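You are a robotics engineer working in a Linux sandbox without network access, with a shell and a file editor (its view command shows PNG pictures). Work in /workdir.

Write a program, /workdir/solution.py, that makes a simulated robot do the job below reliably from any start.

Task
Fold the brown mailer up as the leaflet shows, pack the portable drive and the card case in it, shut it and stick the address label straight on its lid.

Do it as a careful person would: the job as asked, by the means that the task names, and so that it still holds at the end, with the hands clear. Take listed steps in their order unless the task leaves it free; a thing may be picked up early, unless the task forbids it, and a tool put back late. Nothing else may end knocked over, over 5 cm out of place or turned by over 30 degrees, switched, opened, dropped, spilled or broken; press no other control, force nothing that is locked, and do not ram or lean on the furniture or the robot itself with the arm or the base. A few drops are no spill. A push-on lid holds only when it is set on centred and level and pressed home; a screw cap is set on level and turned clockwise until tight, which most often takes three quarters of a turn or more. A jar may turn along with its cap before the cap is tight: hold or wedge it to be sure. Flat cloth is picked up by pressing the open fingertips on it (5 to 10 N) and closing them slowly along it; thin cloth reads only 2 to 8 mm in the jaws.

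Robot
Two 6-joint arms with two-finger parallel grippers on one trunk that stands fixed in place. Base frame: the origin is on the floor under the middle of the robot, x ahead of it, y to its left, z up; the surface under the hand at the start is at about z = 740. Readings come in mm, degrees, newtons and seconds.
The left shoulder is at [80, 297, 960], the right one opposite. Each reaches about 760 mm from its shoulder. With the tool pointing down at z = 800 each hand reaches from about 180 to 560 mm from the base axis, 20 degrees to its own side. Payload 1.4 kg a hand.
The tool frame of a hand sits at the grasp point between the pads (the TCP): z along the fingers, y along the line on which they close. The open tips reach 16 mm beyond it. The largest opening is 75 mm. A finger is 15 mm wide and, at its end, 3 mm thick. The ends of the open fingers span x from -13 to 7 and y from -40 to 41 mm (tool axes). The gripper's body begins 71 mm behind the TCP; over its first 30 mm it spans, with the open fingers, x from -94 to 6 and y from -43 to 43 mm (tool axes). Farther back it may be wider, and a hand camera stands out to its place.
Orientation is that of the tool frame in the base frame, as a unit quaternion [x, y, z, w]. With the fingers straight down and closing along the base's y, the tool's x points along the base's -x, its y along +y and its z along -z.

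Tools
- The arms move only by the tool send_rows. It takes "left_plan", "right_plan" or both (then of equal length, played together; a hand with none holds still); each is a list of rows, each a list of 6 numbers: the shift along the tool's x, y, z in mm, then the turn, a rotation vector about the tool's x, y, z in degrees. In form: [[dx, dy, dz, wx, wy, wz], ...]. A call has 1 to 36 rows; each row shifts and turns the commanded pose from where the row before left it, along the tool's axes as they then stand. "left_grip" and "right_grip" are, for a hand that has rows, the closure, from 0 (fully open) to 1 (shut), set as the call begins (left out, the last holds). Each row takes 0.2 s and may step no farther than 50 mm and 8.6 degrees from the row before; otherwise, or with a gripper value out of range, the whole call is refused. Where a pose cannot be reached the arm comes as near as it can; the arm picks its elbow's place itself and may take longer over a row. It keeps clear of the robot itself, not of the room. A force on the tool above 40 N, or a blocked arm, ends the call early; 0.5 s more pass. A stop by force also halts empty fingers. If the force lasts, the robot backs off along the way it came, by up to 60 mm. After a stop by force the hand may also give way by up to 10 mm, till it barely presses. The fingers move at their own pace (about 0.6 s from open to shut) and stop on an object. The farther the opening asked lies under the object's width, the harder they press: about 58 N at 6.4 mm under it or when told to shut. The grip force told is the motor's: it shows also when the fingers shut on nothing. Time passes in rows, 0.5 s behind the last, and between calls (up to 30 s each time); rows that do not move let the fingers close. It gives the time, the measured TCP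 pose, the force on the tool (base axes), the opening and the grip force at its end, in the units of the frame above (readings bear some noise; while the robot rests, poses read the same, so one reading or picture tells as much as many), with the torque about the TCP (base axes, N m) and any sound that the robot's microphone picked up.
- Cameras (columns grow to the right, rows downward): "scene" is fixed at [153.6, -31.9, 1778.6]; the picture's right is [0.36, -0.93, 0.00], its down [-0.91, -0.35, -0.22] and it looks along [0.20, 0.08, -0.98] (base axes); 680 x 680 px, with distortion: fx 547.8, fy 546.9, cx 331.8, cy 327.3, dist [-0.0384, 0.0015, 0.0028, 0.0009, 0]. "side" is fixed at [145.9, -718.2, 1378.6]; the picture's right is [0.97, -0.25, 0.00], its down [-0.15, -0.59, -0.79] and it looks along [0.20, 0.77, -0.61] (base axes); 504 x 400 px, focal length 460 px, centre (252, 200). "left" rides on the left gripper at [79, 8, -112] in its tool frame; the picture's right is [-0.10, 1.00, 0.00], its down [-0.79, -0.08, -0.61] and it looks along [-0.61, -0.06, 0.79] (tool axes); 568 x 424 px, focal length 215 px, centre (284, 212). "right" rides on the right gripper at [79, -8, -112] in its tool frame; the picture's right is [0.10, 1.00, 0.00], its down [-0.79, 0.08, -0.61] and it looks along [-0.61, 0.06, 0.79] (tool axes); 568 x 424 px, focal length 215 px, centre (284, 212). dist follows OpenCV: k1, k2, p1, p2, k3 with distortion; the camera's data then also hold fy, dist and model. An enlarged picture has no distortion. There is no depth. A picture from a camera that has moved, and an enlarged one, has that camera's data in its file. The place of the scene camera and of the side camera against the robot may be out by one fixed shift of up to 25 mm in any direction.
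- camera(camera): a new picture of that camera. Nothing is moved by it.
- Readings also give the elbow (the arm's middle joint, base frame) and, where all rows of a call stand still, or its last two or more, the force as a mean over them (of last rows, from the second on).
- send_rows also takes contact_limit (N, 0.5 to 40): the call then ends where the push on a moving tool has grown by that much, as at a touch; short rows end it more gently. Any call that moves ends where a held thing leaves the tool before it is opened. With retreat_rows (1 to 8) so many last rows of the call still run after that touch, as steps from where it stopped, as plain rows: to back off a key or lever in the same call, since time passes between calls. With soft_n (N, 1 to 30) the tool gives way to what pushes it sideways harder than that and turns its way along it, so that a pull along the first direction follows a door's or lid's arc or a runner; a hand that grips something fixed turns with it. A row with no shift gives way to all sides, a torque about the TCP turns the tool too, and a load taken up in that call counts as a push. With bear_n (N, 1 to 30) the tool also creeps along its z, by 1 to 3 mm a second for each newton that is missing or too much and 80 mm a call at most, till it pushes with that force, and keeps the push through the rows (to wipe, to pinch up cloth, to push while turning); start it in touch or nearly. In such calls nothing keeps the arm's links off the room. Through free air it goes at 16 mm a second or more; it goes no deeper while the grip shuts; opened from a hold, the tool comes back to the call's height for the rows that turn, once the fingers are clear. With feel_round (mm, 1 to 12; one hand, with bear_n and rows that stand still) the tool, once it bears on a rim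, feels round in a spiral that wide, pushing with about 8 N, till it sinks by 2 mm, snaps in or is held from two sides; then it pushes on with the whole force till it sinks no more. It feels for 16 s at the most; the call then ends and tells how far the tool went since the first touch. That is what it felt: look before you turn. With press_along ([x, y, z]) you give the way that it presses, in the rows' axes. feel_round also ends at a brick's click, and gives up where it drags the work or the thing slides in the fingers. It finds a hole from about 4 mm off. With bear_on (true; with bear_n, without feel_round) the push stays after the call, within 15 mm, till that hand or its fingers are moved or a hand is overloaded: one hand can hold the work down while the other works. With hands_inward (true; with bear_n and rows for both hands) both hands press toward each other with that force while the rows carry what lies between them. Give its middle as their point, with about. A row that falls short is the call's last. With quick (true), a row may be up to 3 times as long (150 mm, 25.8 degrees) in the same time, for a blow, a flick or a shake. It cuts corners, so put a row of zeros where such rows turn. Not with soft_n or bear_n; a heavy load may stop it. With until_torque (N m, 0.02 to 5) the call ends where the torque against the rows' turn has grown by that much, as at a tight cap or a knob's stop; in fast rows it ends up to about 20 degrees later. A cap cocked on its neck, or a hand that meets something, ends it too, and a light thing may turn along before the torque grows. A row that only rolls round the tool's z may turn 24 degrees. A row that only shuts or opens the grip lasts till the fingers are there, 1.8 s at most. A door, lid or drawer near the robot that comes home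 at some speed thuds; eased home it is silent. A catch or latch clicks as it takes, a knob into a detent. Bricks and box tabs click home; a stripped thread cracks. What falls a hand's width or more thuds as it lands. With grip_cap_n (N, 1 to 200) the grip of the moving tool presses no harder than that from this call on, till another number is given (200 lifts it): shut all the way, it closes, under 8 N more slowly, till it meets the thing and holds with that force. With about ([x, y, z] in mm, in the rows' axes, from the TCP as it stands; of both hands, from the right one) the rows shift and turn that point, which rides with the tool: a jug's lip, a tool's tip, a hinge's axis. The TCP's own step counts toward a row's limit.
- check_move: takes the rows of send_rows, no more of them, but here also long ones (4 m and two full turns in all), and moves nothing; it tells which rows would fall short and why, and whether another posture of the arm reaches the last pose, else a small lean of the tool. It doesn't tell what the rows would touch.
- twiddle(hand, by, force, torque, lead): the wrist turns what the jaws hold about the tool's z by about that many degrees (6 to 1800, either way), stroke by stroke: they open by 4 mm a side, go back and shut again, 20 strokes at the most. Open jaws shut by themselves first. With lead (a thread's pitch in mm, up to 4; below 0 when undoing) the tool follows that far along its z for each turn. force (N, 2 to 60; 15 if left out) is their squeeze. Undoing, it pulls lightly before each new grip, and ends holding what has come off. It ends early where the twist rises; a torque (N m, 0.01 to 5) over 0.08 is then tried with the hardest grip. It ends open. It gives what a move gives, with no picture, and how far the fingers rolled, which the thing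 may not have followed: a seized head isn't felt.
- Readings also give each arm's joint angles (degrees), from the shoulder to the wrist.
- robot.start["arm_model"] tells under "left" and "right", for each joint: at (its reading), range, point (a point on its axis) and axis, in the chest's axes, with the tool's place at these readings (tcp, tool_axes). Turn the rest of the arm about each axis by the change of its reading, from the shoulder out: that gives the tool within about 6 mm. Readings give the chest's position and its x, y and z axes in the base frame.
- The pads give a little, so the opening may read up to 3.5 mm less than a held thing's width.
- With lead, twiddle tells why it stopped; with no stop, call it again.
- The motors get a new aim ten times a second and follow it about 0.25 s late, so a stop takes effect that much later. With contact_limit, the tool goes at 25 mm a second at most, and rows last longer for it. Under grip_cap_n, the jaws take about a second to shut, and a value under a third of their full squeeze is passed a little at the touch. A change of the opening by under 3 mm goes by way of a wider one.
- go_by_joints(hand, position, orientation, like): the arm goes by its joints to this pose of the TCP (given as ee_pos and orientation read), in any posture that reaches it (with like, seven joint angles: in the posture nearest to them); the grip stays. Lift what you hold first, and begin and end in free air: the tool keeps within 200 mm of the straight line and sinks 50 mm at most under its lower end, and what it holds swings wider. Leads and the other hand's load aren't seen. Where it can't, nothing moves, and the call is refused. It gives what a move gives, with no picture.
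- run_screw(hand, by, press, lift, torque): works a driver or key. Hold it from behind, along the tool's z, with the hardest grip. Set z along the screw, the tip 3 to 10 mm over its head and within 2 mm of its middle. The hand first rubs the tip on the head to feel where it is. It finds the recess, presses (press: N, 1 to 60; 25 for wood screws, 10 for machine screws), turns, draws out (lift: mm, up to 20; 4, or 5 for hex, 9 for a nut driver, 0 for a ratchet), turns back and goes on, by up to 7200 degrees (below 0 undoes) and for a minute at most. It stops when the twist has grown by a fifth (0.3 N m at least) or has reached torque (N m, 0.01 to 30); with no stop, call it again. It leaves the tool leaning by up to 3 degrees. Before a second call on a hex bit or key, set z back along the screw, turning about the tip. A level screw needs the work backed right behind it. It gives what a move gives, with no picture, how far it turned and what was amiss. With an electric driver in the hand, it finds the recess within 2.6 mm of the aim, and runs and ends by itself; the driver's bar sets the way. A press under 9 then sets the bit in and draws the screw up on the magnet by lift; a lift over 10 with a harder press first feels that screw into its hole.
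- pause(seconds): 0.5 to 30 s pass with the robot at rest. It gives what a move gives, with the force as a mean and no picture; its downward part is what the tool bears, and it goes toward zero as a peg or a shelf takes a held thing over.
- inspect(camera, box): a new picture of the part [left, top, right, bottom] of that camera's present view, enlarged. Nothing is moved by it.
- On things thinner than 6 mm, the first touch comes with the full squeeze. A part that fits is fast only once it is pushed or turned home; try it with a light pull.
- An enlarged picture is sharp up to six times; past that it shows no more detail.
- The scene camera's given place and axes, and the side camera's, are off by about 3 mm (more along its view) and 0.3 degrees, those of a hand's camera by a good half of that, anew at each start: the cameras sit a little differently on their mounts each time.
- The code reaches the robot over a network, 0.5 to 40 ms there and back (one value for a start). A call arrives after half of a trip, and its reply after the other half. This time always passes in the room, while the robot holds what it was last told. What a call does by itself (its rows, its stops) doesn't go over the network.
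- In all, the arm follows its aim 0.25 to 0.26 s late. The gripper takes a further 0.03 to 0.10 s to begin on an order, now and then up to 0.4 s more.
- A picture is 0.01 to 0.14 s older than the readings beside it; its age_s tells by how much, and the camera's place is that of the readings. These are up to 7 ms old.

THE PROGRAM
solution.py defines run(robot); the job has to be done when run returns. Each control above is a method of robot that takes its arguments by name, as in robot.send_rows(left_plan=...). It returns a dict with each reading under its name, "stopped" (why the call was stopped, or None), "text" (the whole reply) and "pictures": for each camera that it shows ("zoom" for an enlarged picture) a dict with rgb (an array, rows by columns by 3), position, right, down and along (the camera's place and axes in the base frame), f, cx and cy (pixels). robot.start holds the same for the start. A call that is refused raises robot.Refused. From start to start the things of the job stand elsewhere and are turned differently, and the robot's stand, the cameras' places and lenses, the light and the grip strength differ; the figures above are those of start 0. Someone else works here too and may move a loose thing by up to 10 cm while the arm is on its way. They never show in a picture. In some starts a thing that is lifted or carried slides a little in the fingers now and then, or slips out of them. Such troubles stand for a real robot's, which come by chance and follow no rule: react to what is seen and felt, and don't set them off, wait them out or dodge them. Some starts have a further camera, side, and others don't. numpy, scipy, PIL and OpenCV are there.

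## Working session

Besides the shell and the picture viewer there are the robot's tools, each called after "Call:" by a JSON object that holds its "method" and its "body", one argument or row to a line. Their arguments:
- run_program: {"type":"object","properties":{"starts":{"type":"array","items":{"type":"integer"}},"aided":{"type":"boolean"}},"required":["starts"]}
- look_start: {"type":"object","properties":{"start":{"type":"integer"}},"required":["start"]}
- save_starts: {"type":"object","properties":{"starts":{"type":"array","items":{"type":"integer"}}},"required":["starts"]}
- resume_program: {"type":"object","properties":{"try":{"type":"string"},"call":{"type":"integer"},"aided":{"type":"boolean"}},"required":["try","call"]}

Start 0 reads:
time_s: 0.0
left_ee_pos: [299.8, 256.7, 955.8]
left_orientation: [0.002, 1.0, 0.002, -0.001]
left_wrist_force: [0.3, -0.3, -0.6]
left_wrist_torque: [0.01, -0.01, 0.01]
left_grip_width: 75.0
left_finger_force: 0.1
left_joint angles: [8.7, 3.7, 0.0, 106.3, 70.1, 90.1, 8.6]
left_elbow: [97.7, 296.7, 1224.5]
right_ee_pos: [326.1, -75.5, 955.7]
right_orientation: [-0.002, 1.0, 0.0, 0.002]
right_wrist_force: [0.2, -0.2, -0.1]
right_wrist_torque: [-0.01, -0.01, 0.01]
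right_grip_width: 75.0
right_finger_force: 0.0
right_joint angles: [36.0, 24.6, 0.0, 80.1, 75.1, 90.1, 35.8]
right_elbow: [165.1, -224.1, 1199.3]
chest position: [-0.1, 0.0, 960.1]
chest axes: [[1.0, 0.0, 0.0], [0.0, 1.0, 0.0], [0.0, 0.0, 1.0]]
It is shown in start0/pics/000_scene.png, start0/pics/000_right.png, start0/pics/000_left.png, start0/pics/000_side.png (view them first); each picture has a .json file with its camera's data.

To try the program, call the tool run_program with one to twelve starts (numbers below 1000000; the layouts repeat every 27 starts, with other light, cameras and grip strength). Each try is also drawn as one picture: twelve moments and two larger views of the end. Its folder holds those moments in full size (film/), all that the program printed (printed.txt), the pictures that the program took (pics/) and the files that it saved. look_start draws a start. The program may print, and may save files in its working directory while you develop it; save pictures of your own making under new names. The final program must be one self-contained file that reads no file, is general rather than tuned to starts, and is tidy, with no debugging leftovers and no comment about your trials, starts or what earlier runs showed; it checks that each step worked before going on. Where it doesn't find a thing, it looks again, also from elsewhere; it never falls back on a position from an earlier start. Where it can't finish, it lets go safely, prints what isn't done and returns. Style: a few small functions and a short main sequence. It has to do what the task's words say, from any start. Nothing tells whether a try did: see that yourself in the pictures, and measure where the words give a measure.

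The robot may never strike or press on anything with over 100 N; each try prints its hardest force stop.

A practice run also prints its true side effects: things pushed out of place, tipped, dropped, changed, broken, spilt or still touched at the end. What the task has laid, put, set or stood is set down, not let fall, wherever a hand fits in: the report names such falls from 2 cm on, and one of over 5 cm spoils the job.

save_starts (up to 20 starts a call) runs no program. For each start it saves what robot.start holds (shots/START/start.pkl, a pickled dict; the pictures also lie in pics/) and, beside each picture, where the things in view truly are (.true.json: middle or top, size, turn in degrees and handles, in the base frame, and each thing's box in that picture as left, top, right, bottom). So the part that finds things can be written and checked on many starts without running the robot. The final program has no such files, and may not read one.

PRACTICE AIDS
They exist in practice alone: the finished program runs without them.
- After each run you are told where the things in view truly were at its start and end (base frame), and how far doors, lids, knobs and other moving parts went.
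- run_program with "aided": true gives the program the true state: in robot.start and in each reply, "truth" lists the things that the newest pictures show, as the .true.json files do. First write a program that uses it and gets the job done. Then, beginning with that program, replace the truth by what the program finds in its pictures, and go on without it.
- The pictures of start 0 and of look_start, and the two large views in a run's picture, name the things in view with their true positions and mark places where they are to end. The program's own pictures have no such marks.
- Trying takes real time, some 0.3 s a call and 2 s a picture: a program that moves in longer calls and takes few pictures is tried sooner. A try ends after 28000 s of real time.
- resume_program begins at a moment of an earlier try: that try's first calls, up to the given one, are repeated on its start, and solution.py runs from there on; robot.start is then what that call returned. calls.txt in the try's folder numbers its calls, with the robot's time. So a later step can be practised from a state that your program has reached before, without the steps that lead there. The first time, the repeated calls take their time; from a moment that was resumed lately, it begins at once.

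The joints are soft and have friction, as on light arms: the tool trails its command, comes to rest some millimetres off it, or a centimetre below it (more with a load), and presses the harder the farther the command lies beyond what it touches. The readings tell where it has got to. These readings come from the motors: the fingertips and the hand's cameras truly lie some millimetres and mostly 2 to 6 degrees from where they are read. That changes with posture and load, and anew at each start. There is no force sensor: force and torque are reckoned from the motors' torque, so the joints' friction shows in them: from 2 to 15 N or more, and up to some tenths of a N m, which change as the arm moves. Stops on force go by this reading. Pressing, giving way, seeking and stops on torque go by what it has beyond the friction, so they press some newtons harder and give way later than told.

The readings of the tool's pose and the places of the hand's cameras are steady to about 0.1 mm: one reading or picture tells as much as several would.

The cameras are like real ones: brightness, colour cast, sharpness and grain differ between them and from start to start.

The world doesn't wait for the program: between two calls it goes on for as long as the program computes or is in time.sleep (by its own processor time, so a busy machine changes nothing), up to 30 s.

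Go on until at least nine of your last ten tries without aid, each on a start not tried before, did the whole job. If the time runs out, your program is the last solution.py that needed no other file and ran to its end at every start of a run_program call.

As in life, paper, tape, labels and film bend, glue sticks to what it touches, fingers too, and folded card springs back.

```bash
cd /workdir; ls -laR . | head -50; for f in start0/pics/*.json; do echo $f; cat $f; echo; done; nproc; free -g; python3 -V
```

```text
.:
total 16
drwxr-xr-x  4 agent agent 4096 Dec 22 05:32 .
drwxr-xr-x 22 root  root  4096 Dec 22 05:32 ..
drwxr-xr-x  2 agent agent 4096 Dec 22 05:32 pics
drwxr-xr-x  3 agent agent 4096 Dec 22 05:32 start0

./pics:
total 8
drwxr-xr-x 2 agent agent 4096 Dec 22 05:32 .
drwxr-xr-x 4 agent agent 4096 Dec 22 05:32 ..

./start0:
total 12
drwxr-xr-x 3 agent agent 4096 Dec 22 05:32 .
drwxr-xr-x 4 agent agent 4096 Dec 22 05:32 ..
drwxr-xr-x 2 agent agent 4096 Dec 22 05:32 pics

./start0/pics:
total 1532
drwxr-xr-x 2 agent agent   4096 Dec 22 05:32 .
drwxr-xr-x 3 agent agent   4096 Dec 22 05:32 ..
-rw-r--r-- 1 agent agent    197 Jan  1  1970 000_left.json
-rw-r--r-- 1 agent agent 328878 Jan  1  1970 000_left.png
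-rw-r--r-- 1 agent agent    193 Jan  1  1970 000_right.json
-rw-r--r-- 1 agent agent 333998 Jan  1  1970 000_right.png
-rw-r--r-- 1 agent agent    273 Jan  1  1970 000_scene.json
-rw-r--r-- 1 agent agent 575978 Jan  1  1970 000_scene.png
-rw-r--r-- 1 agent agent    196 Jan  1  1970 000_side.json
-rw-r--r-- 1 agent agent 295923 Jan  1  1970 000_side.png
start0/pics/000_left.json
{"position": [221.9, 264.3, 1069.2], "right": [0.0995, 0.9951, 0.0031], "down": [0.7873, -0.0807, 0.6112], "along": [0.6084, -0.0584, -0.7915], "f": 215.4, "cx": 284.0, "cy": 212.0, "age_s": 0.034}
start0/pics/000_right.json
{"position": [246.6, -84.3, 1066.7], "right": [-0.102, 0.9948, 0.0002], "down": [0.7835, 0.0802, 0.6162], "along": [0.613, 0.063, -0.7876], "f": 215.4, "cx": 284.0, "cy": 212.0, "age_s": 0.033}
start0/pics/000_scene.json
{"position": [153.6, -31.9, 1778.6], "right": [0.361, -0.9326, 0.0], "down": [-0.9099, -0.3522, -0.2193], "along": [0.2045, 0.0792, -0.9757], "f": 547.8, "cx": 331.8, "cy": 327.3, "fy": 546.9, "dist": [-0.0384, 0.0015, 0.0028, 0.0009, 0], "model": "radial", "age_s": 0.028}
start0/pics/000_side.json
{"position": [145.9, -718.2, 1378.6], "right": [0.9686, -0.2488, 0.0], "down": [-0.1512, -0.5885, -0.7942], "along": [0.1976, 0.7692, -0.6077], "f": 460.1, "cx": 252.0, "cy": 200.0, "age_s": 0.02}
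2
               total        used        free      shared  buff/cache   available
Mem:               3           0           3           0           0           3
Swap:              0           0           0
Python 3.13.15
```

View /workdir/start0/pics/000_scene.png

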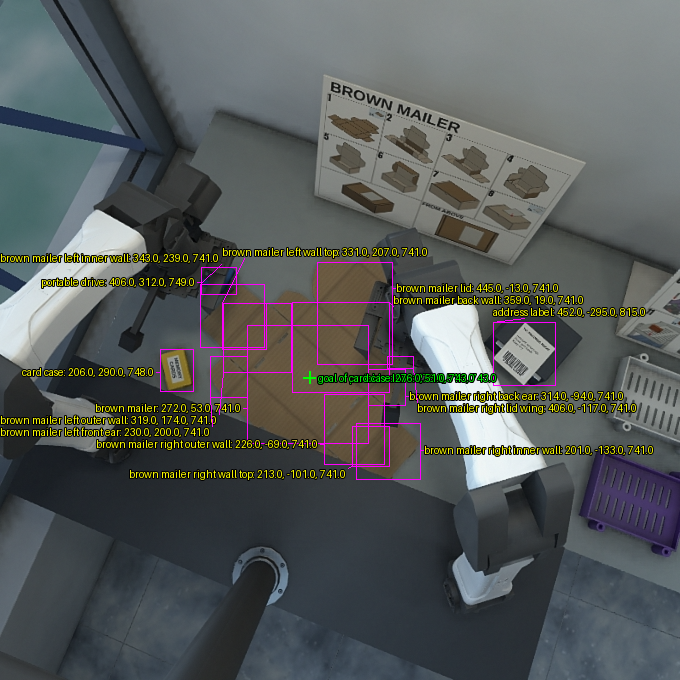

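View /workdir/start0/pics/000_right.png

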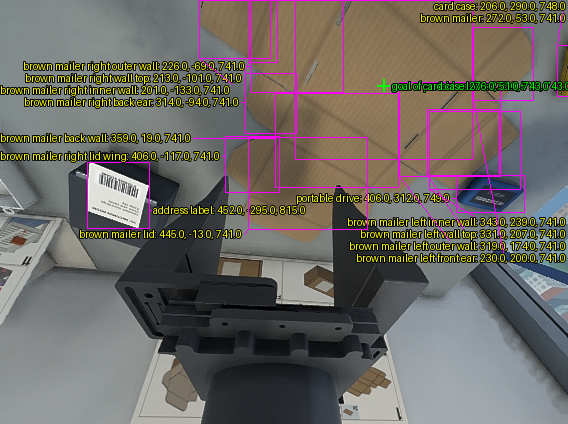

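View /workdir/start0/pics/000_left.png

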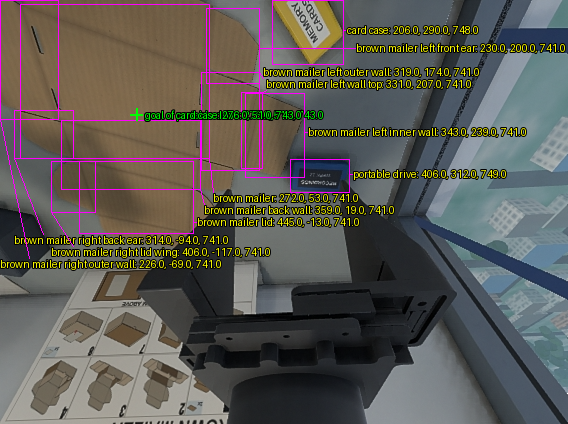

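View /workdir/start0/pics/000_side.png

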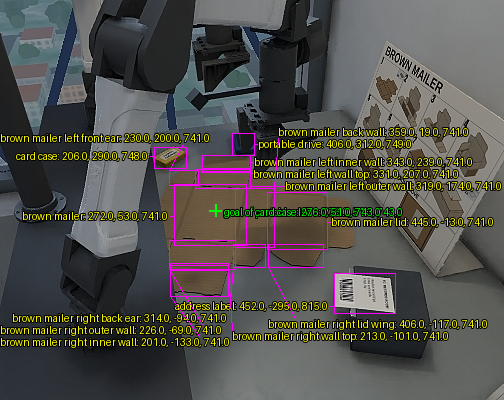

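Call:
{"method": "save_starts", "body": {
  "starts": [0,1,2,3,4,5,6,7,8,9,10,11,12,13,14,15,16,17,18,19]
}}

```text
shots/0: start.pkl, pics/000_scene.true.json, pics/000_right.true.json, pics/000_left.true.json, pics/000_side.true.json
shots/1: start.pkl, pics/000_scene.true.json, pics/000_right.true.json, pics/000_left.true.json, pics/000_side.true.json
shots/2: start.pkl, pics/000_scene.true.json, pics/000_right.true.json, pics/000_left.true.json, pics/000_side.true.json
shots/3: start.pkl, pics/000_scene.true.json, pics/000_right.true.json, pics/000_left.true.json, pics/000_side.true.json
shots/4: start.pkl, pics/000_scene.true.json, pics/000_right.true.json, pics/000_left.true.json, pics/000_side.true.json
shots/5: start.pkl, pics/000_scene.true.json, pics/000_right.true.json, pics/000_left.true.json, pics/000_side.true.json
shots/6: start.pkl, pics/000_scene.true.json, pics/000_right.true.json, pics/000_left.true.json, pics/000_side.true.json
shots/7: start.pkl, pics/000_scene.true.json, pics/000_right.true.json, pics/000_left.true.json, pics/000_side.true.json
shots/8: start.pkl, pics/000_scene.true.json, pics/000_right.true.json, pics/000_left.true.json, pics/000_side.true.json
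shots/9: start.pkl, pics/000_scene.true.json, pics/000_right.true.json, pics/000_left.true.json, pics/000_side.true.json
shots/10: start.pkl, pics/000_scene.true.json, pics/000_right.true.json, pics/000_left.true.json, pics/000_side.true.json
shots/11: start.pkl, pics/000_scene.true.json, pics/000_right.true.json, pics/000_left.true.json, pics/000_side.true.json
shots/12: start.pkl, pics/000_scene.true.json, pics/000_right.true.json, pics/000_left.true.json, pics/000_side.true.json
shots/13: start.pkl, pics/000_scene.true.json, pics/000_right.true.json, pics/000_left.true.json, pics/000_side.true.json
shots/14: start.pkl, pics/000_scene.true.json, pics/000_right.true.json, pics/000_left.true.json, pics/000_side.true.json
shots/15: start.pkl, pics/000_scene.true.json, pics/000_right.true.json, pics/000_left.true.json, pics/000_side.true.json
shots/16: start.pkl, pics/000_scene.true.json, pics/000_right.true.json, pics/000_left.true.json, pics/000_side.true.json
shots/17: start.pkl, pics/000_scene.true.json, pics/000_right.true.json, pics/000_left.true.json, pics/000_side.true.json
shots/18: start.pkl, pics/000_scene.true.json, pics/000_right.true.json, pics/000_left.true.json, pics/000_side.true.json
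shots/19: start.pkl, pics/000_scene.true.json, pics/000_right.true.json, pics/000_left.true.json, pics/000_side.true.json
```

```bash
cd /workdir; ls -R shots | head -40; cat shots/0/pics/*scene.true.json
```

```text
shots:
0
1
10
11
12
13
14
15
16
17
18
19
2
3
4
5
6
7
8
9

shots/0:
pics
start.pkl

shots/0/pics:
000_left.json
000_left.png
000_left.true.json
000_right.json
000_right.png
000_right.true.json
000_scene.json
000_scene.png
000_scene.true.json
000_side.json
000_side.png
000_side.true.json

{"time_s": 0.0, "things": [{"name": "brown mailer", "centre": [272.0, 53.0, 741.0], "size": [196.0, 123.0, 3.0], "yaw": -111.0, "tilt": 0, "foot_top_z": [740.0, 743.0], "box": [247, 325, 368, 443]}, {"name": "portable drive", "centre": [406.0, 312.0, 749.0], "size": [92.0, 54.0, 18.0], "yaw": -96.0, "tilt": 0, "foot_top_z": [740.0, 758.0], "box": [201, 267, 236, 294]}, {"name": "brown mailer inside", "top": [276.0, 51.0, 743.0], "size": [152.0, 96.0], "yaw": -111.0}, {"name": "card case", "centre": [206.0, 290.0, 748.0], "size": [72.0, 46.0, 17.0], "yaw": -143.0, "tilt": 0, "foot_top_z": [740.0, 757.0], "box": [160, 349, 193, 391]}, {"name": "address label", "centre": [452.0, -295.0, 815.0], "size": [70.0, 90.0, 0.0], "yaw": -113.0, "tilt": 0, "foot_top_z": [814.0, 816.0], "box": [493, 322, 555, 385]}, {"name": "brown mailer right back ear", "centre": [314.0, -94.0, 741.0], "handles": [[303.0, -114.0, 741.0]], "moves": "turns", "axis": [-0.93, 0.36, 0.0], "pivot": [326.0, -70.0, 741.0], "now": 0.0, "shut_open": [90.0, 0.0], "box": [368, 369, 405, 405]}, {"name": "brown mailer left inner wall", "centre": [343.0, 239.0, 741.0], "handles": [[352.0, 260.0, 741.0]], "moves": "turns", "axis": [0.93, -0.36, 0.0], "pivot": [332.0, 210.0, 741.0], "now": 0.0, "shut_open": [90.0, 0.0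], "box": [200, 284, 264, 347]}, {"name": "brown mailer left wall top", "centre": [331.0, 207.0, 741.0], "moves": "turns", "axis": [0.93, -0.36, 0.0], "pivot": [330.0, 203.0, 741.0], "now": 0.0, "shut_open": [90.0, 0.0], "box": [222, 303, 266, 349]}, {"name": "brown mailer left outer wall", "centre": [319.0, 174.0, 741.0], "moves": "turns", "axis": [0.93, -0.36, 0.0], "pivot": [307.0, 144.0, 741.0], "now": 0.0, "shut_open": [90.0, 0.0], "box": [223, 303, 291, 372]}, {"name": "brown mailer right lid wing", "centre": [406.0, -117.0, 741.0], "handles": [[410.0, -142.0, 741.0]], "moves": "turns", "axis": [-0.93, 0.36, 0.0], "pivot": [412.0, -94.0, 741.0], "now": 0.0, "shut_open": [90.0, 0.0], "box": [387, 356, 413, 368]}, {"name": "brown mailer left front ear", "centre": [230.0, 200.0, 741.0], "handles": [[242.0, 219.0, 741.0]], "moves": "turns", "axis": [0.93, -0.36, 0.0], "pivot": [219.0, 175.0, 741.0], "now": -0.0, "shut_open": [90.0, 0.0], "box": [210, 356, 247, 397]}, {"name": "brown mailer right outer wall", "centre": [226.0, -69.0, 741.0], "moves": "turns", "axis": [-0.93, 0.36, 0.0], "pivot": [237.0, -39.0, 741.0], "now": 0.0, "shut_open": [90.0, 0.0], "box": [324, 394, 384, 464]}, {"name": "brown mailer back wall", "centre": [359.0, 19.0, 741.0], "moves": "turns", "axis": [-0.36, -0.93, 0.0], "pivot": [330.0, 31.0, 741.0], "now": -0.0, "shut_open": [90.0, 0.0], "box": [292, 302, 389, 392]}, {"name": "brown mailer right wall top", "centre": [213.0, -101.0, 741.0], "moves": "turns", "axis": [-0.93, 0.36, 0.0], "pivot": [215.0, -98.0, 741.0], "now": 0.0, "shut_open": [90.0, 0.0], "box": [352, 426, 389, 466]}, {"name": "brown mailer lid", "centre": [445.0, -13.0, 741.0], "moves": "turns", "axis": [-0.36, -0.93, 0.0], "pivot": [389.0, 8.0, 741.0], "now": -0.0, "shut_open":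 [90.0, 0.0], "box": [317, 262, 392, 364]}, {"name": "brown mailer right inner wall", "centre": [201.0, -133.0, 741.0], "handles": [[193.0, -155.0, 741.0]], "moves": "turns", "axis": [-0.93, 0.36, 0.0], "pivot": [212.0, -104.0, 741.0], "now": 0.0, "shut_open": [90.0, 0.0], "box": [356, 423, 420, 479]}]}
```

Call:
{"method": "save_starts", "body": {
  "starts": [20,21,22,23,24,25,26,27,28,29,30,31,32,33,34,35,36,37,38,39]
}}

```text
shots/20: start.pkl, pics/000_scene.true.json, pics/000_right.true.json, pics/000_left.true.json, pics/000_side.true.json
shots/21: start.pkl, pics/000_scene.true.json, pics/000_right.true.json, pics/000_left.true.json, pics/000_side.true.json
shots/22: start.pkl, pics/000_scene.true.json, pics/000_right.true.json, pics/000_left.true.json, pics/000_side.true.json
shots/23: start.pkl, pics/000_scene.true.json, pics/000_right.true.json, pics/000_left.true.json, pics/000_side.true.json
shots/24: start.pkl, pics/000_scene.true.json, pics/000_right.true.json, pics/000_left.true.json, pics/000_side.true.json
shots/25: start.pkl, pics/000_scene.true.json, pics/000_right.true.json, pics/000_left.true.json, pics/000_side.true.json
shots/26: start.pkl, pics/000_scene.true.json, pics/000_right.true.json, pics/000_left.true.json, pics/000_side.true.json
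shots/27: start.pkl, pics/000_scene.true.json, pics/000_right.true.json, pics/000_left.true.json, pics/000_side.true.json
shots/28: start.pkl, pics/000_scene.true.json, pics/000_right.true.json, pics/000_left.true.json, pics/000_side.true.json
shots/29: start.pkl, pics/000_scene.true.json, pics/000_right.true.json, pics/000_left.true.json, pics/000_side.true.json
shots/30: start.pkl, pics/000_scene.true.json, pics/000_right.true.json, pics/000_left.true.json, pics/000_side.true.json
shots/31: start.pkl, pics/000_scene.true.json, pics/000_right.true.json, pics/000_left.true.json, pics/000_side.true.json
shots/32: start.pkl, pics/000_scene.true.json, pics/000_right.true.json, pics/000_left.true.json, pics/000_side.true.json
shots/33: start.pkl, pics/000_scene.true.json, pics/000_right.true.json, pics/000_left.true.json, pics/000_side.true.json
shots/34: start.pkl, pics/000_scene.true.json, pics/000_right.true.json, pics/000_left.true.json, pics/000_side.true.json
shots/35: start.pkl, pics/000_scene.true.json, pics/000_right.true.json, pics/000_left.true.json, pics/000_side.true.json
shots/36: start.pkl, pics/000_scene.true.json, pics/000_right.true.json, pics/000_left.true.json, pics/000_side.true.json
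shots/37: start.pkl, pics/000_scene.true.json, pics/000_right.true.json, pics/000_left.true.json, pics/000_side.true.json
shots/38: start.pkl, pics/000_scene.true.json, pics/000_right.true.json, pics/000_left.true.json, pics/000_side.true.json
shots/39: start.pkl, pics/000_scene.true.json, pics/000_right.true.json, pics/000_left.true.json, pics/000_side.true.json
```

```bash
cd /workdir; cat > show.py <<'E'
import json,sys,pickle
d=pickle.load(open('shots/0/start.pkl','rb'))
for k,v in d.items():
    if k!='pictures': print(k,':',v)
for k,v in d['pictures'].items():
    print(k,{a:(b if a!='rgb' else b.shape) for a,b in v.items()})
seen={}
for c in ['scene','side','left','right']:
    for t in json.load(open(f'shots/0/pics/000_{c}.true.json'))['things']:
        t.pop('box',None)
        seen[t['name']]=t
for t in seen.values(): print(t)
E
python3 show.py
```

```text
stopped : None
text : time_s: 0.0
left_ee_pos: [299.8, 256.7, 955.8]
left_orientation: [0.002, 1.0, 0.002, -0.001]
left_wrist_force: [0.3, -0.3, -0.6]
left_wrist_torque: [0.01, -0.01, 0.01]
left_grip_width: 75.0
left_finger_force: 0.1
left_joint angles: [8.7, 3.7, 0.0, 106.3, 70.1, 90.1, 8.6]
left_elbow: [97.7, 296.7, 1224.5]
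right_ee_pos: [326.1, -75.5, 955.7]
right_orientation: [-0.002, 1.0, 0.0, 0.002]
right_wrist_force: [0.2, -0.2, -0.1]
right_wrist_torque: [-0.01, -0.01, 0.01]
right_grip_width: 75.0
right_finger_force: 0.0
right_joint angles: [36.0, 24.6, 0.0, 80.1, 75.1, 90.1, 35.8]
right_elbow: [165.1, -224.1, 1199.3]
chest position: [-0.1, 0.0, 960.1]
chest axes: [[1.0, 0.0, 0.0], [0.0, 1.0, 0.0], [0.0, 0.0, 1.0]]
time_s : 0.0
left_ee_pos : [299.8, 256.7, 955.8]
left_orientation : [0.002, 1.0, 0.002, -0.001]
left_wrist_force : [0.3, -0.3, -0.6]
left_wrist_torque : [0.01, -0.01, 0.01]
left_grip_width : 75.0
left_finger_force : 0.1
left_joint angles : [8.7, 3.7, 0.0, 106.3, 70.1, 90.1, 8.6]
left_elbow : [97.7, 296.7, 1224.5]
right_ee_pos : [326.1, -75.5, 955.7]
right_orientation : [-0.002, 1.0, 0.0, 0.002]
right_wrist_force : [0.2, -0.2, -0.1]
right_wrist_torque : [-0.01, -0.01, 0.01]
right_grip_width : 75.0
right_finger_force : 0.0
right_joint angles : [36.0, 24.6, 0.0, 80.1, 75.1, 90.1, 35.8]
right_elbow : [165.1, -224.1, 1199.3]
chest position : [-0.1, 0.0, 960.1]
chest axes : [[1.0, 0.0, 0.0], [0.0, 1.0, 0.0], [0.0, 0.0, 1.0]]
arm_model : {'left': {'at': [8.72, 3.68, 0.0, 106.34, 70.11, 90.13, 8.57], 'range': [[-148.0, 173.0], [-88.0, 118.0], [0.0, 0.0], [2.0, 175.0], [-88.0, 88.0], [2.0, 178.0], [-118.0, 118.0]], 'point': [[60.0, 300.0, -40.9], [79.8, 296.9, 0.0], [79.8, 296.9, 0.0], [96.5, 294.4, 263.5], [344.4, 256.3, 235.9], [383.2, 250.4, 161.9], [344.1, 256.5, 126.6]], 'axis': [[0.0, 0.0, -1.0], [0.1517, 0.9884, 0.0], [0.0, 0.0, 0.0], [0.1517, 0.9884, 0.0], [0.1517, 0.9884, 0.0], [0.9884, -0.1517, -0.0023], [0.0019, -0.0026, 1.0]], 'slides': [False, False, False, False, False, False, False], 'tcp': [299.9, 256.9, -4.3], 'tool_axes': [[-1.0, 0.0027, 0.0019], [0.0028, 1.0, 0.0026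], [-0.0019, 0.0026, -1.0]]}, 'right': {'at': [35.99, 24.56, 0.0, 80.09, 75.14, 90.13, 35.77], 'range': [[-148.0, 173.0], [-88.0, 118.0], [0.0, 0.0], [2.0, 175.0], [-88.0, 88.0], [2.0, 178.0], [-118.0, 118.0]], 'point': [[60.0, -300.0, -40.9], [76.2, -288.2, 0.0], [76.2, -288.2, 0.0], [165.0, -223.7, 240.1], [369.0, -75.5, 236.2], [401.2, -52.2, 162.3], [369.4, -75.4, 126.9]], 'axis': [[0.0, 0.0, 1.0], [-0.5876, 0.8091, 0.0], [0.0, 0.0, 0.0], [-0.5876, 0.8091, 0.0], [-0.5876, 0.8091, 0.0], [-0.8091, -0.5876, -0.0035], [0.0041, 0.0003, -1.0]], 'slides': [False, False, False, False, False, False, False], 'tcp': [325.9, -75.5, -4.3], 'tool_axes': [[-1.0, -0.0038, -0.0041], [-0.0038, 1.0, 0.0003], [0.0041, 0.0003, -1.0]]}}
scene {'position': array([ 153.6,  -31.9, 1778.6]), 'right': array([ 0.361 , -0.9326,  0.    ]), 'down': array([-0.9099, -0.3522, -0.2193]), 'along': array([ 0.2045,  0.0792, -0.9757]), 'f': 547.8, 'cx': 331.8, 'cy': 327.3, 'fy': 546.9, 'dist': array([-0.0384,  0.0015,  0.0028,  0.0009,  0.    ]), 'model': 'radial', 'age_s': 0.028, 'rgb': (680, 680, 3)}
right {'position': array([ 246.6,  -84.3, 1066.7]), 'right': array([-1.020e-01,  9.948e-01,  2.000e-04]), 'down': array([0.7835, 0.0802, 0.6162]), 'along': array([ 0.613 ,  0.063 , -0.7876]), 'f': 215.4, 'cx': 284.0, 'cy': 212.0, 'age_s': 0.033, 'rgb': (424, 568, 3)}
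left {'position': array([ 221.9,  264.3, 1069.2]), 'right': array([0.0995, 0.9951, 0.0031]), 'down': array([ 0.7873, -0.0807,  0.6112]), 'along': array([ 0.6084, -0.0584, -0.7915]), 'f': 215.4, 'cx': 284.0, 'cy': 212.0, 'age_s': 0.034, 'rgb': (424, 568, 3)}
side {'position': array([ 145.9, -718.2, 1378.6]), 'right': array([ 0.9686, -0.2488,  0.    ]), 'down': array([-0.1512, -0.5885, -0.7942]), 'along': array([ 0.1976,  0.7692, -0.6077]), 'f': 460.1, 'cx': 252.0, 'cy': 200.0, 'age_s': 0.02, 'rgb': (400, 504, 3)}
{'name': 'brown mailer', 'centre': [272.0, 53.0, 741.0], 'size': [196.0, 123.0, 3.0], 'yaw': -111.0, 'tilt': 0, 'foot_top_z': [740.0, 743.0]}
{'name': 'portable drive', 'centre': [406.0, 312.0, 749.0], 'size': [92.0, 54.0, 18.0], 'yaw': -96.0, 'tilt': 0, 'foot_top_z': [740.0, 758.0]}
{'name': 'brown mailer inside', 'top': [276.0, 51.0, 743.0], 'size': [152.0, 96.0], 'yaw': -111.0}
{'name': 'card case', 'centre': [206.0, 290.0, 748.0], 'size': [72.0, 46.0, 17.0], 'yaw': -143.0, 'tilt': 0, 'foot_top_z': [740.0, 757.0]}
{'name': 'address label', 'centre': [452.0, -295.0, 815.0], 'size': [70.0, 90.0, 0.0], 'yaw': -113.0, 'tilt': 0, 'foot_top_z': [814.0, 816.0]}
{'name': 'brown mailer right back ear', 'centre': [314.0, -94.0, 741.0], 'handles': [[303.0, -114.0, 741.0]], 'moves': 'turns', 'axis': [-0.93, 0.36, 0.0], 'pivot': [326.0, -70.0, 741.0], 'now': 0.0, 'shut_open': [90.0, 0.0]}
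{'name': 'brown mailer left inner wall', 'centre': [343.0, 239.0, 741.0], 'handles': [[352.0, 260.0, 741.0]], 'moves': 'turns', 'axis': [0.93, -0.36, 0.0], 'pivot': [332.0, 210.0, 741.0], 'now': 0.0, 'shut_open': [90.0, 0.0]}
{'name': 'brown mailer left wall top', 'centre': [331.0, 207.0, 741.0], 'moves': 'turns', 'axis': [0.93, -0.36, 0.0], 'pivot': [330.0, 203.0, 741.0], 'now': 0.0, 'shut_open': [90.0, 0.0]}
{'name': 'brown mailer left outer wall', 'centre': [319.0, 174.0, 741.0], 'moves': 'turns', 'axis': [0.93, -0.36, 0.0], 'pivot': [307.0, 144.0, 741.0], 'now': 0.0, 'shut_open': [90.0, 0.0]}
{'name': 'brown mailer right lid wing', 'centre': [406.0, -117.0, 741.0], 'handles': [[410.0, -142.0, 741.0]], 'moves': 'turns', 'axis': [-0.93, 0.36, 0.0], 'pivot': [412.0, -94.0, 741.0], 'now': 0.0, 'shut_open': [90.0, 0.0]}
{'name': 'brown mailer left front ear', 'centre': [230.0, 200.0, 741.0], 'handles': [[242.0, 219.0, 741.0]], 'moves': 'turns', 'axis': [0.93, -0.36, 0.0], 'pivot': [219.0, 175.0, 741.0], 'now': -0.0, 'shut_open': [90.0, 0.0]}
{'name': 'brown mailer right outer wall', 'centre': [226.0, -69.0, 741.0], 'moves': 'turns', 'axis': [-0.93, 0.36, 0.0], 'pivot': [237.0, -39.0, 741.0], 'now': 0.0, 'shut_open': [90.0, 0.0]}
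{'name': 'brown mailer back wall', 'centre': [359.0, 19.0, 741.0], 'moves': 'turns', 'axis': [-0.36, -0.93, 0.0], 'pivot': [330.0, 31.0, 741.0], 'now': -0.0, 'shut_open': [90.0, 0.0]}
{'name': 'brown mailer right wall top', 'centre': [213.0, -101.0, 741.0], 'moves': 'turns', 'axis': [-0.93, 0.36, 0.0], 'pivot': [215.0, -98.0, 741.0], 'now': 0.0, 'shut_open': [90.0, 0.0]}
{'name': 'brown mailer lid', 'centre': [445.0, -13.0, 741.0], 'moves': 'turns', 'axis': [-0.36, -0.93, 0.0], 'pivot': [389.0, 8.0, 741.0], 'now': -0.0, 'shut_open': [90.0, 0.0]}
{'name': 'brown mailer right inner wall', 'centre': [201.0, -133.0, 741.0], 'handles': [[193.0, -155.0, 741.0]], 'moves': 'turns', 'axis': [-0.93, 0.36, 0.0], 'pivot': [212.0, -104.0, 741.0], 'now': 0.0, 'shut_open': [90.0, 0.0]}
```

View /workdir/shots/0/pics/000_scene.png

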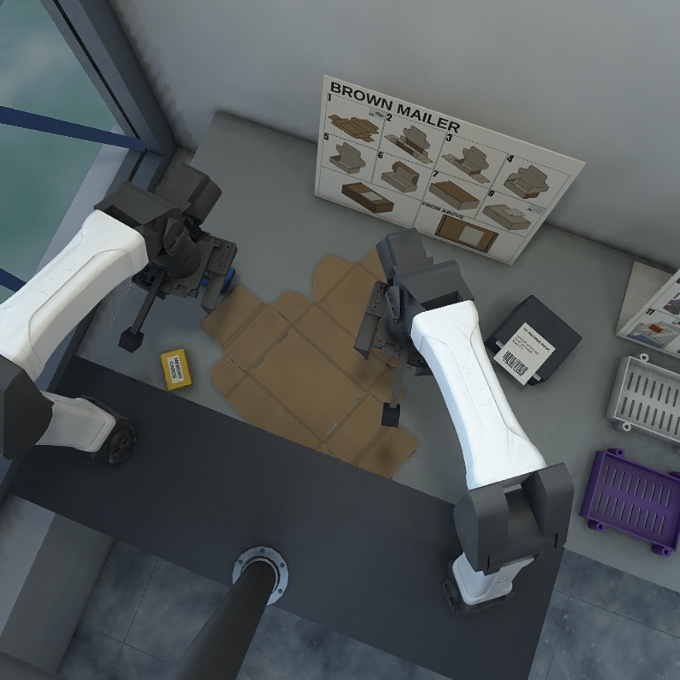

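```bash
cd /workdir; cat > mont.py <<'E'
import sys,cv2,numpy as np
def mont(files,out,cols,scale=1.0):
    ims=[cv2.imread(f) for f in files]
    ims=[cv2.resize(i,None,fx=scale,fy=scale,interpolation=cv2.INTER_AREA if scale<1 else cv2.INTER_CUBIC) for i in ims]
    h=max(i.shape[0] for i in ims); w=max(i.shape[1] for i in ims)
    rows=(len(ims)+cols-1)//cols
    M=np.zeros((rows*h,cols*w,3),np.uint8)
    for k,i in enumerate(ims):
        cv2.putText(i,'/'.join(files[k].split('/')[-3:]).replace('pics/','')[-32:],(3,14),0,0.45,(0,255,255),1)
        M[k//cols*h:k//cols*h+i.shape[0],k%cols*w:k%cols*w+i.shape[1]]=i
    cv2.imwrite(out,M)
if __name__=='__main__':
    mont(sys.argv[4:],sys.argv[1],int(sys.argv[2]),float(sys.argv[3]))
E
python3 mont.py m.png 4 0.7 $(for i in 1 2 3 4 5 6 7 8 9 10 11 12; do echo shots/$i/pics/000_scene.png; done)
cat > tab.py <<'E'
import json,sys,pickle,numpy as np
for s in range(40):
    seen={}
    for c in ['scene','side','left','right']:
        try:
            for t in json.load(open(f'shots/{s}/pics/000_{c}.true.json'))['things']:
                seen[t['name']]=t
        except FileNotFoundError: pass
    d=pickle.load(open(f'shots/{s}/start.pkl','rb'))
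    o=f'{s:2d} '
    for n in ['brown mailer','portable drive','card case','address label']:
        t=seen.get(n)
        o+=(' | '+' '.join('%4d'%v for v in t['centre'])+' s'+','.join('%d'%v for v in t['size'])+' y%4d'%t['yaw']) if t else ' | -'
    print(o, d['pictures']['scene']['position'].round(), d['chest position'], [n for n in seen if 'brown mailer' not in n and n not in ('portable drive','card case','address label')])
E
python3 tab.py
```

```text
 0  |  272   53  741 s196,123,3 y-111 |  406  312  749 s92,54,18 y -96 |  206  290  748 s72,46,17 y-143 |  452 -295  815 s70,90,0 y-113 [ 154.  -32. 1779.] [-0.1, 0.0, 960.1] []
 1  |  344  -11  741 s196,123,3 y-120 |  437  258  749 s92,54,18 y 163 |  556  289  748 s72,46,17 y 151 |  480 -385  815 s70,90,0 y -72 [ 261.  221. 1791.] [-0.0, -0.2, 959.9] []
 2  |  403    4  741 s196,123,3 y-114 |  400  346  749 s92,54,18 y -39 |  639  327  748 s72,46,17 y -47 |  447 -313  815 s70,90,0 y -59 [ 146. -244. 1774.] [0.2, -0.1, 959.8] ['purple receipt tray', 'yellow tab', 'label feeder', 'white receipt tray', 'green tab']
 3  |  403 -113  741 s196,123,3 y-104 |  542  182  749 s92,54,18 y 175 |  433  234  748 s72,46,17 y   1 |  520 -426  815 s70,90,0 y-100 [ 206. -130. 1788.] [0.1, -0.0, 960.0] []
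 4  |  378  -70  741 s196,123,3 y -84 |  368  294  749 s92,54,18 y-139 |  547  204  748 s72,46,17 y -45 |  530 -338  815 s70,90,0 y -78 [ 518.   28. 1759.] [0.0, -0.1, 959.9] []
 5  |  281 -129  741 s196,123,3 y -89 |  320  276  749 s92,54,18 y -84 |  411   79  748 s72,46,17 y  82 |  379 -441  815 s70,90,0 y -84 [-126. -245. 2052.] [0.0, 0.1, 960.1] []
 6  |  291  -68  741 s196,123,3 y -83 |  287  225  749 s92,54,18 y  56 |  484  177  748 s72,46,17 y -31 |  428 -402  815 s70,90,0 y -70 [ 229.  -93. 1772.] [-0.1, 0.1, 960.1] []
 7  |  273  -30  741 s196,123,3 y -56 |  301  253  749 s92,54,18 y -35 |  461  330  748 s72,46,17 y -52 |  419 -412  815 s70,90,0 y-104 [ 365.   49. 1824.] [-0.2, -0.1, 960.1] []
 8  |  425 -101  741 s196,123,3 y-115 |  513  216  749 s92,54,18 y-132 |  627  162  748 s72,46,17 y -90 |  444 -459  815 s70,90,0 y -61 [ 301.  139. 1823.] [-0.1, 0.1, 960.0] []
 9  |  392  158  741 s196,123,3 y-116 |  354  428  749 s92,54,18 y-162 |  674  297  748 s72,46,17 y -25 |  420 -326  815 s70,90,0 y -66 [ -12. -166. 2105.] [0.1, 0.1, 960.0] []
10  |  397  -44  741 s196,123,3 y -90 |  362  283  749 s92,54,18 y -15 |  584  210  748 s72,46,17 y 147 |  527 -394  815 s70,90,0 y -88 [ 245.  -80. 1800.] [0.2, -0.2, 960.0] []
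11  |  416  -71  741 s196,123,3 y -68 |  424  233  749 s92,54,18 y  61 |  323  293  748 s72,46,17 y  60 |  595 -437  815 s70,90,0 y -61 [  46. -115. 1766.] [0.2, 0.1, 960.1] []
12  |  381 -165  741 s196,123,3 y -65 |  399  198  749 s92,54,18 y -52 |  540  107  748 s72,46,17 y-118 |  569 -391  815 s70,90,0 y -92 [ 276.  -82. 1735.] [-0.1, 0.1, 959.9] []
13  |  353 -158  741 s196,123,3 y -96 |  575  100  749 s92,54,18 y -40 |  331  190  748 s72,46,17 y  18 |  415 -452  815 s70,90,0 y-112 [ 131. -276. 1750.] [0.1, -0.1, 960.1] []
14  |  462  -17  741 s196,123,3 y -87 |  465  260  749 s92,54,18 y  18 |  666  205  748 s72,46,17 y -58 |  607 -422  815 s70,90,0 y-118 [  97. -251. 2066.] [-0.1, 0.1, 960.0] []
15  |  368  -25  741 s196,123,3 y -89 |  479  281  749 s92,54,18 y  64 |  354  359  748 s72,46,17 y 172 |  379 -401  815 s70,90,0 y -73 [ 164.   36. 1814.] [-0.1, -0.0, 959.9] []
16  |  317   56  741 s196,123,3 y -92 |  606  262  749 s92,54,18 y -62 |  496  349  748 s72,46,17 y-157 |  505 -278  815 s70,90,0 y-106 [ 282.  -90. 1759.] [0.0, -0.2, 959.9] []
17  |  377 -102  741 s196,123,3 y -80 |  297  257  749 s92,54,18 y  34 |  523  148  748 s72,46,17 y  61 |  476 -432  815 s70,90,0 y -92 [ 190. -198. 1786.] [-0.1, -0.1, 959.7] []
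18  |  282 -119  741 s196,123,3 y -95 |  401  221  749 s92,54,18 y 125 |  289  329  748 s72,46,17 y 128 |  491 -303  815 s70,90,0 y-124 [ 214.  283. 1740.] [0.0, -0.2, 960.1] []
19  |  341  -99  741 s196,123,3 y -79 |  513  307  749 s92,54,18 y  43 |  434  203  748 s72,46,17 y  22 |  488 -336  815 s70,90,0 y -98 [  48.   19. 1707.] [-0.0, -0.0, 960.2] ['label feeder']
20  |  412  -22  741 s196,123,3 y -77 |  405  276  749 s92,54,18 y  18 |  615  345  748 s72,46,17 y -71 |  522 -383  815 s70,90,0 y -91 [ 373.   14. 1807.] [0.2, 0.0, 959.9] []
21  |  403   48  741 s196,123,3 y-124 |  409  285  749 s92,54,18 y-118 |  567  292  748 s72,46,17 y  13 |  542 -365  815 s70,90,0 y -58 [ 503. -114. 1776.] [-0.0, -0.1, 960.0] []
22  |  321 -113  741 s196,123,3 y -64 |  279  159  749 s92,54,18 y 173 |  492  266  748 s72,46,17 y 137 |  415 -512  815 s70,90,0 y -77 [ 211. -228. 1833.] [0.0, 0.1, 960.1] []
23  |  363 -161  741 s196,123,3 y -87 |  282  264  749 s92,54,18 y  84 |  442  268  748 s72,46,17 y-168 |  477 -413  815 s70,90,0 y -85 [ 217.  -94. 1807.] [0.1, -0.1, 960.0] []
24  |  224 -161  741 s196,123,3 y -90 |  224  128  749 s92,54,18 y-130 |  488  110  748 s72,46,17 y 178 |  342 -538  815 s70,90,0 y -62 [ 372. -842. 1530.] [0.1, -0.0, 960.0] []
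25  |  283 -102  741 s196,123,3 y -69 |  305  259  749 s92,54,18 y-114 |  430  191  748 s72,46,17 y -58 |  393 -465  815 s70,90,0 y-115 [  74. -227. 1758.] [0.2, 0.1, 960.1] []
26  |  270  -78  741 s196,123,3 y-103 |  247  194  749 s92,54,18 y-140 |  506  100  748 s72,46,17 y -31 |  460 -423  815 s70,90,0 y -70 [ 174. -163. 1782.] [-0.1, -0.1, 959.9] []
27  |  272   53  741 s196,123,3 y-111 |  406  312  749 s92,54,18 y -96 |  206  290  748 s72,46,17 y-143 |  452 -295  815 s70,90,0 y-113 [  58. -136. 2109.] [0.0, 0.1, 960.3] []
28  |  344  -11  741 s196,123,3 y-120 |  437  258  749 s92,54,18 y 163 |  556  289  748 s72,46,17 y 151 |  480 -385  815 s70,90,0 y -72 [ 125.   17. 2125.] [0.0, -0.1, 960.0] []
29  |  403    4  741 s196,123,3 y-114 |  400  346  749 s92,54,18 y -39 |  639  327  748 s72,46,17 y -47 |  447 -313  815 s70,90,0 y -59 [  28.   34. 2076.] [0.1, 0.2, 960.0] []
30  |  403 -113  741 s196,123,3 y-104 |  542  182  749 s92,54,18 y 175 |  433  234  748 s72,46,17 y   1 |  520 -426  815 s70,90,0 y-100 [ 329.  -76. 1773.] [0.0, 0.0, 960.0] []
31  |  378  -70  741 s196,123,3 y -84 |  368  294  749 s92,54,18 y-139 |  547  204  748 s72,46,17 y -45 |  530 -338  815 s70,90,0 y -78 [ 222. -114. 1744.] [0.2, 0.1, 959.9] []
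32  |  281 -129  741 s196,123,3 y -89 |  320  276  749 s92,54,18 y -84 |  411   79  748 s72,46,17 y  82 |  379 -441  815 s70,90,0 y -84 [ 208.  -74. 1793.] [-0.1, -0.1, 960.0] []
33  |  291  -68  741 s196,123,3 y -83 |  287  225  749 s92,54,18 y  56 |  484  177  748 s72,46,17 y -31 |  428 -402  815 s70,90,0 y -70 [ 184.  -44. 1764.] [-0.1, 0.0, 960.0] []
34  |  273  -30  741 s196,123,3 y -56 |  301  253  749 s92,54,18 y -35 |  461  330  748 s72,46,17 y -52 |  419 -412  815 s70,90,0 y-104 [ 151. -118. 1815.] [0.1, 0.1, 959.9] []
35  |  425 -101  741 s196,123,3 y-115 |  513  216  749 s92,54,18 y-132 |  627  162  748 s72,46,17 y -90 |  444 -459  815 s70,90,0 y -61 [ 264.   11. 1831.] [-0.2, 0.0, 959.9] []
36  |  392  158  741 s196,123,3 y-116 |  354  428  749 s92,54,18 y-162 |  674  297  748 s72,46,17 y -25 |  420 -326  815 s70,90,0 y -66 [  46.  328. 2110.] [-0.0, -0.0, 960.2] []
37  |  397  -44  741 s196,123,3 y -90 |  362  283  749 s92,54,18 y -15 |  584  210  748 s72,46,17 y 147 |  527 -394  815 s70,90,0 y -88 [ 154. -118. 1772.] [0.1, -0.1, 960.1] []
38  |  416  -71  741 s196,123,3 y -68 |  424  233  749 s92,54,18 y  61 |  323  293  748 s72,46,17 y  60 |  595 -437  815 s70,90,0 y -61 [  40.  -62. 1764.] [-0.2, -0.0, 960.0] []
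39  |  381 -165  741 s196,123,3 y -65 |  399  198  749 s92,54,18 y -52 |  540  107  748 s72,46,17 y-118 |  569 -391  815 s70,90,0 y -92 [ 184. -214. 1702.] [-0.0, 0.0, 960.1] []
```

View /workdir/m.png

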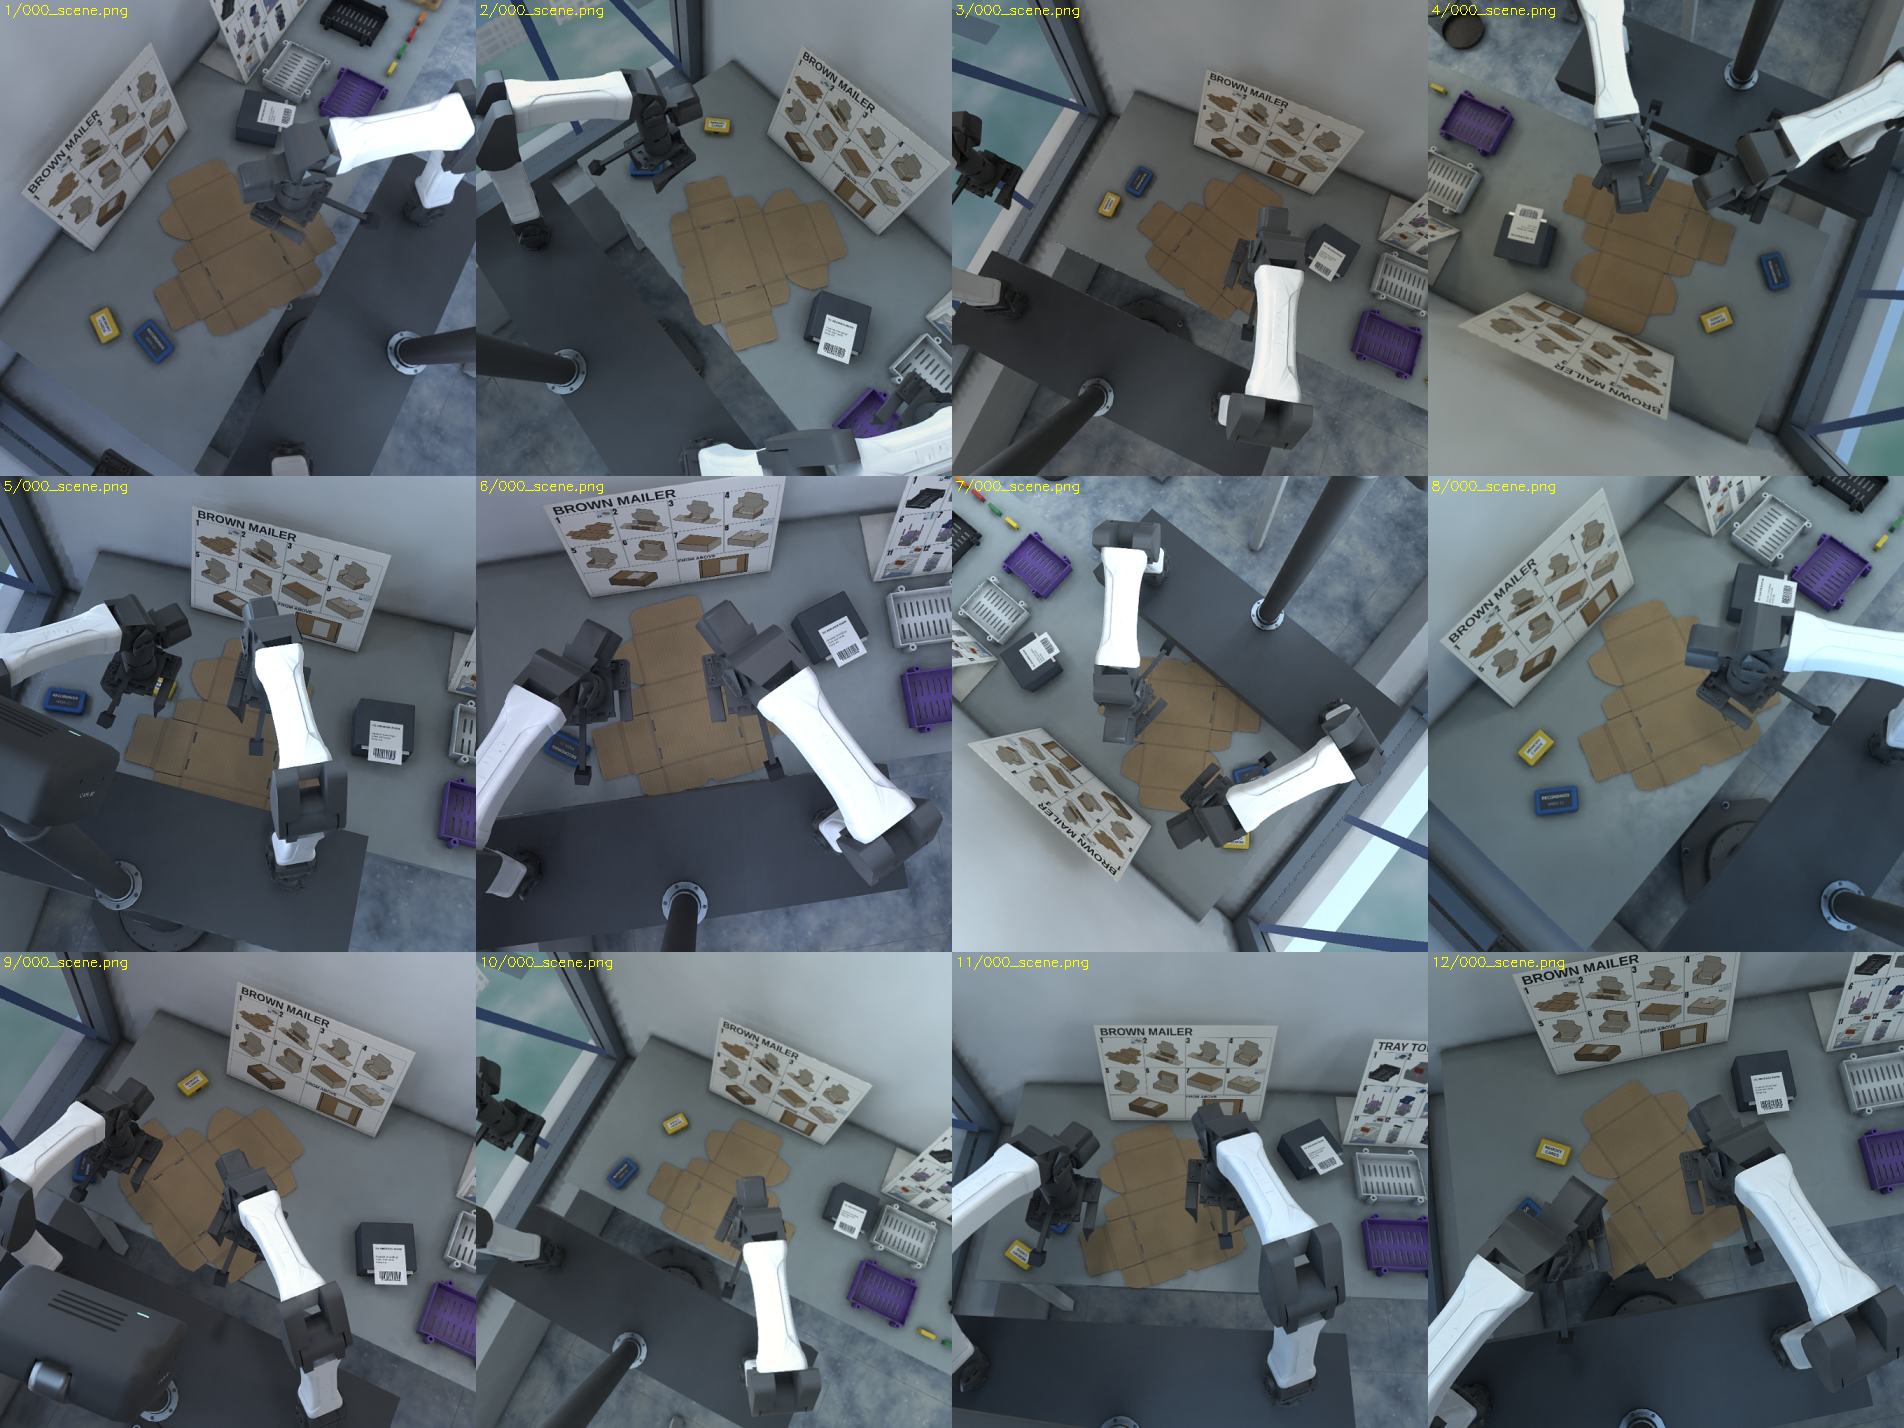

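```bash
cd /workdir; cat > solution.py <<'E'
import numpy as np, cv2, pickle
def run(robot):
    r=robot.go_by_joints(hand='right',position=[250,-480,1000],orientation=[0,1,0,0]); print(r['text'])
    r=robot.go_by_joints(hand='left',position=[250,520,1000],orientation=[0,1,0,0]); print(r['text'])
    for cam,b in [('scene',[310,70,450,210]),('scene',[430,110,590,270]),('scene',[320,150,460,290]),('scene',[190,230,450,490]),('scene',[480,285,595,400]),('side',[320,250,440,360]),('side',[360,30,504,290])]:
        r=robot.inspect(camera=cam,box=b); print(r['text'], r['pictures']['zoom']['rgb'].shape, r['pictures']['zoom']['f'])
    r=robot.camera(camera='scene')
E
```

```text
(no output)
```

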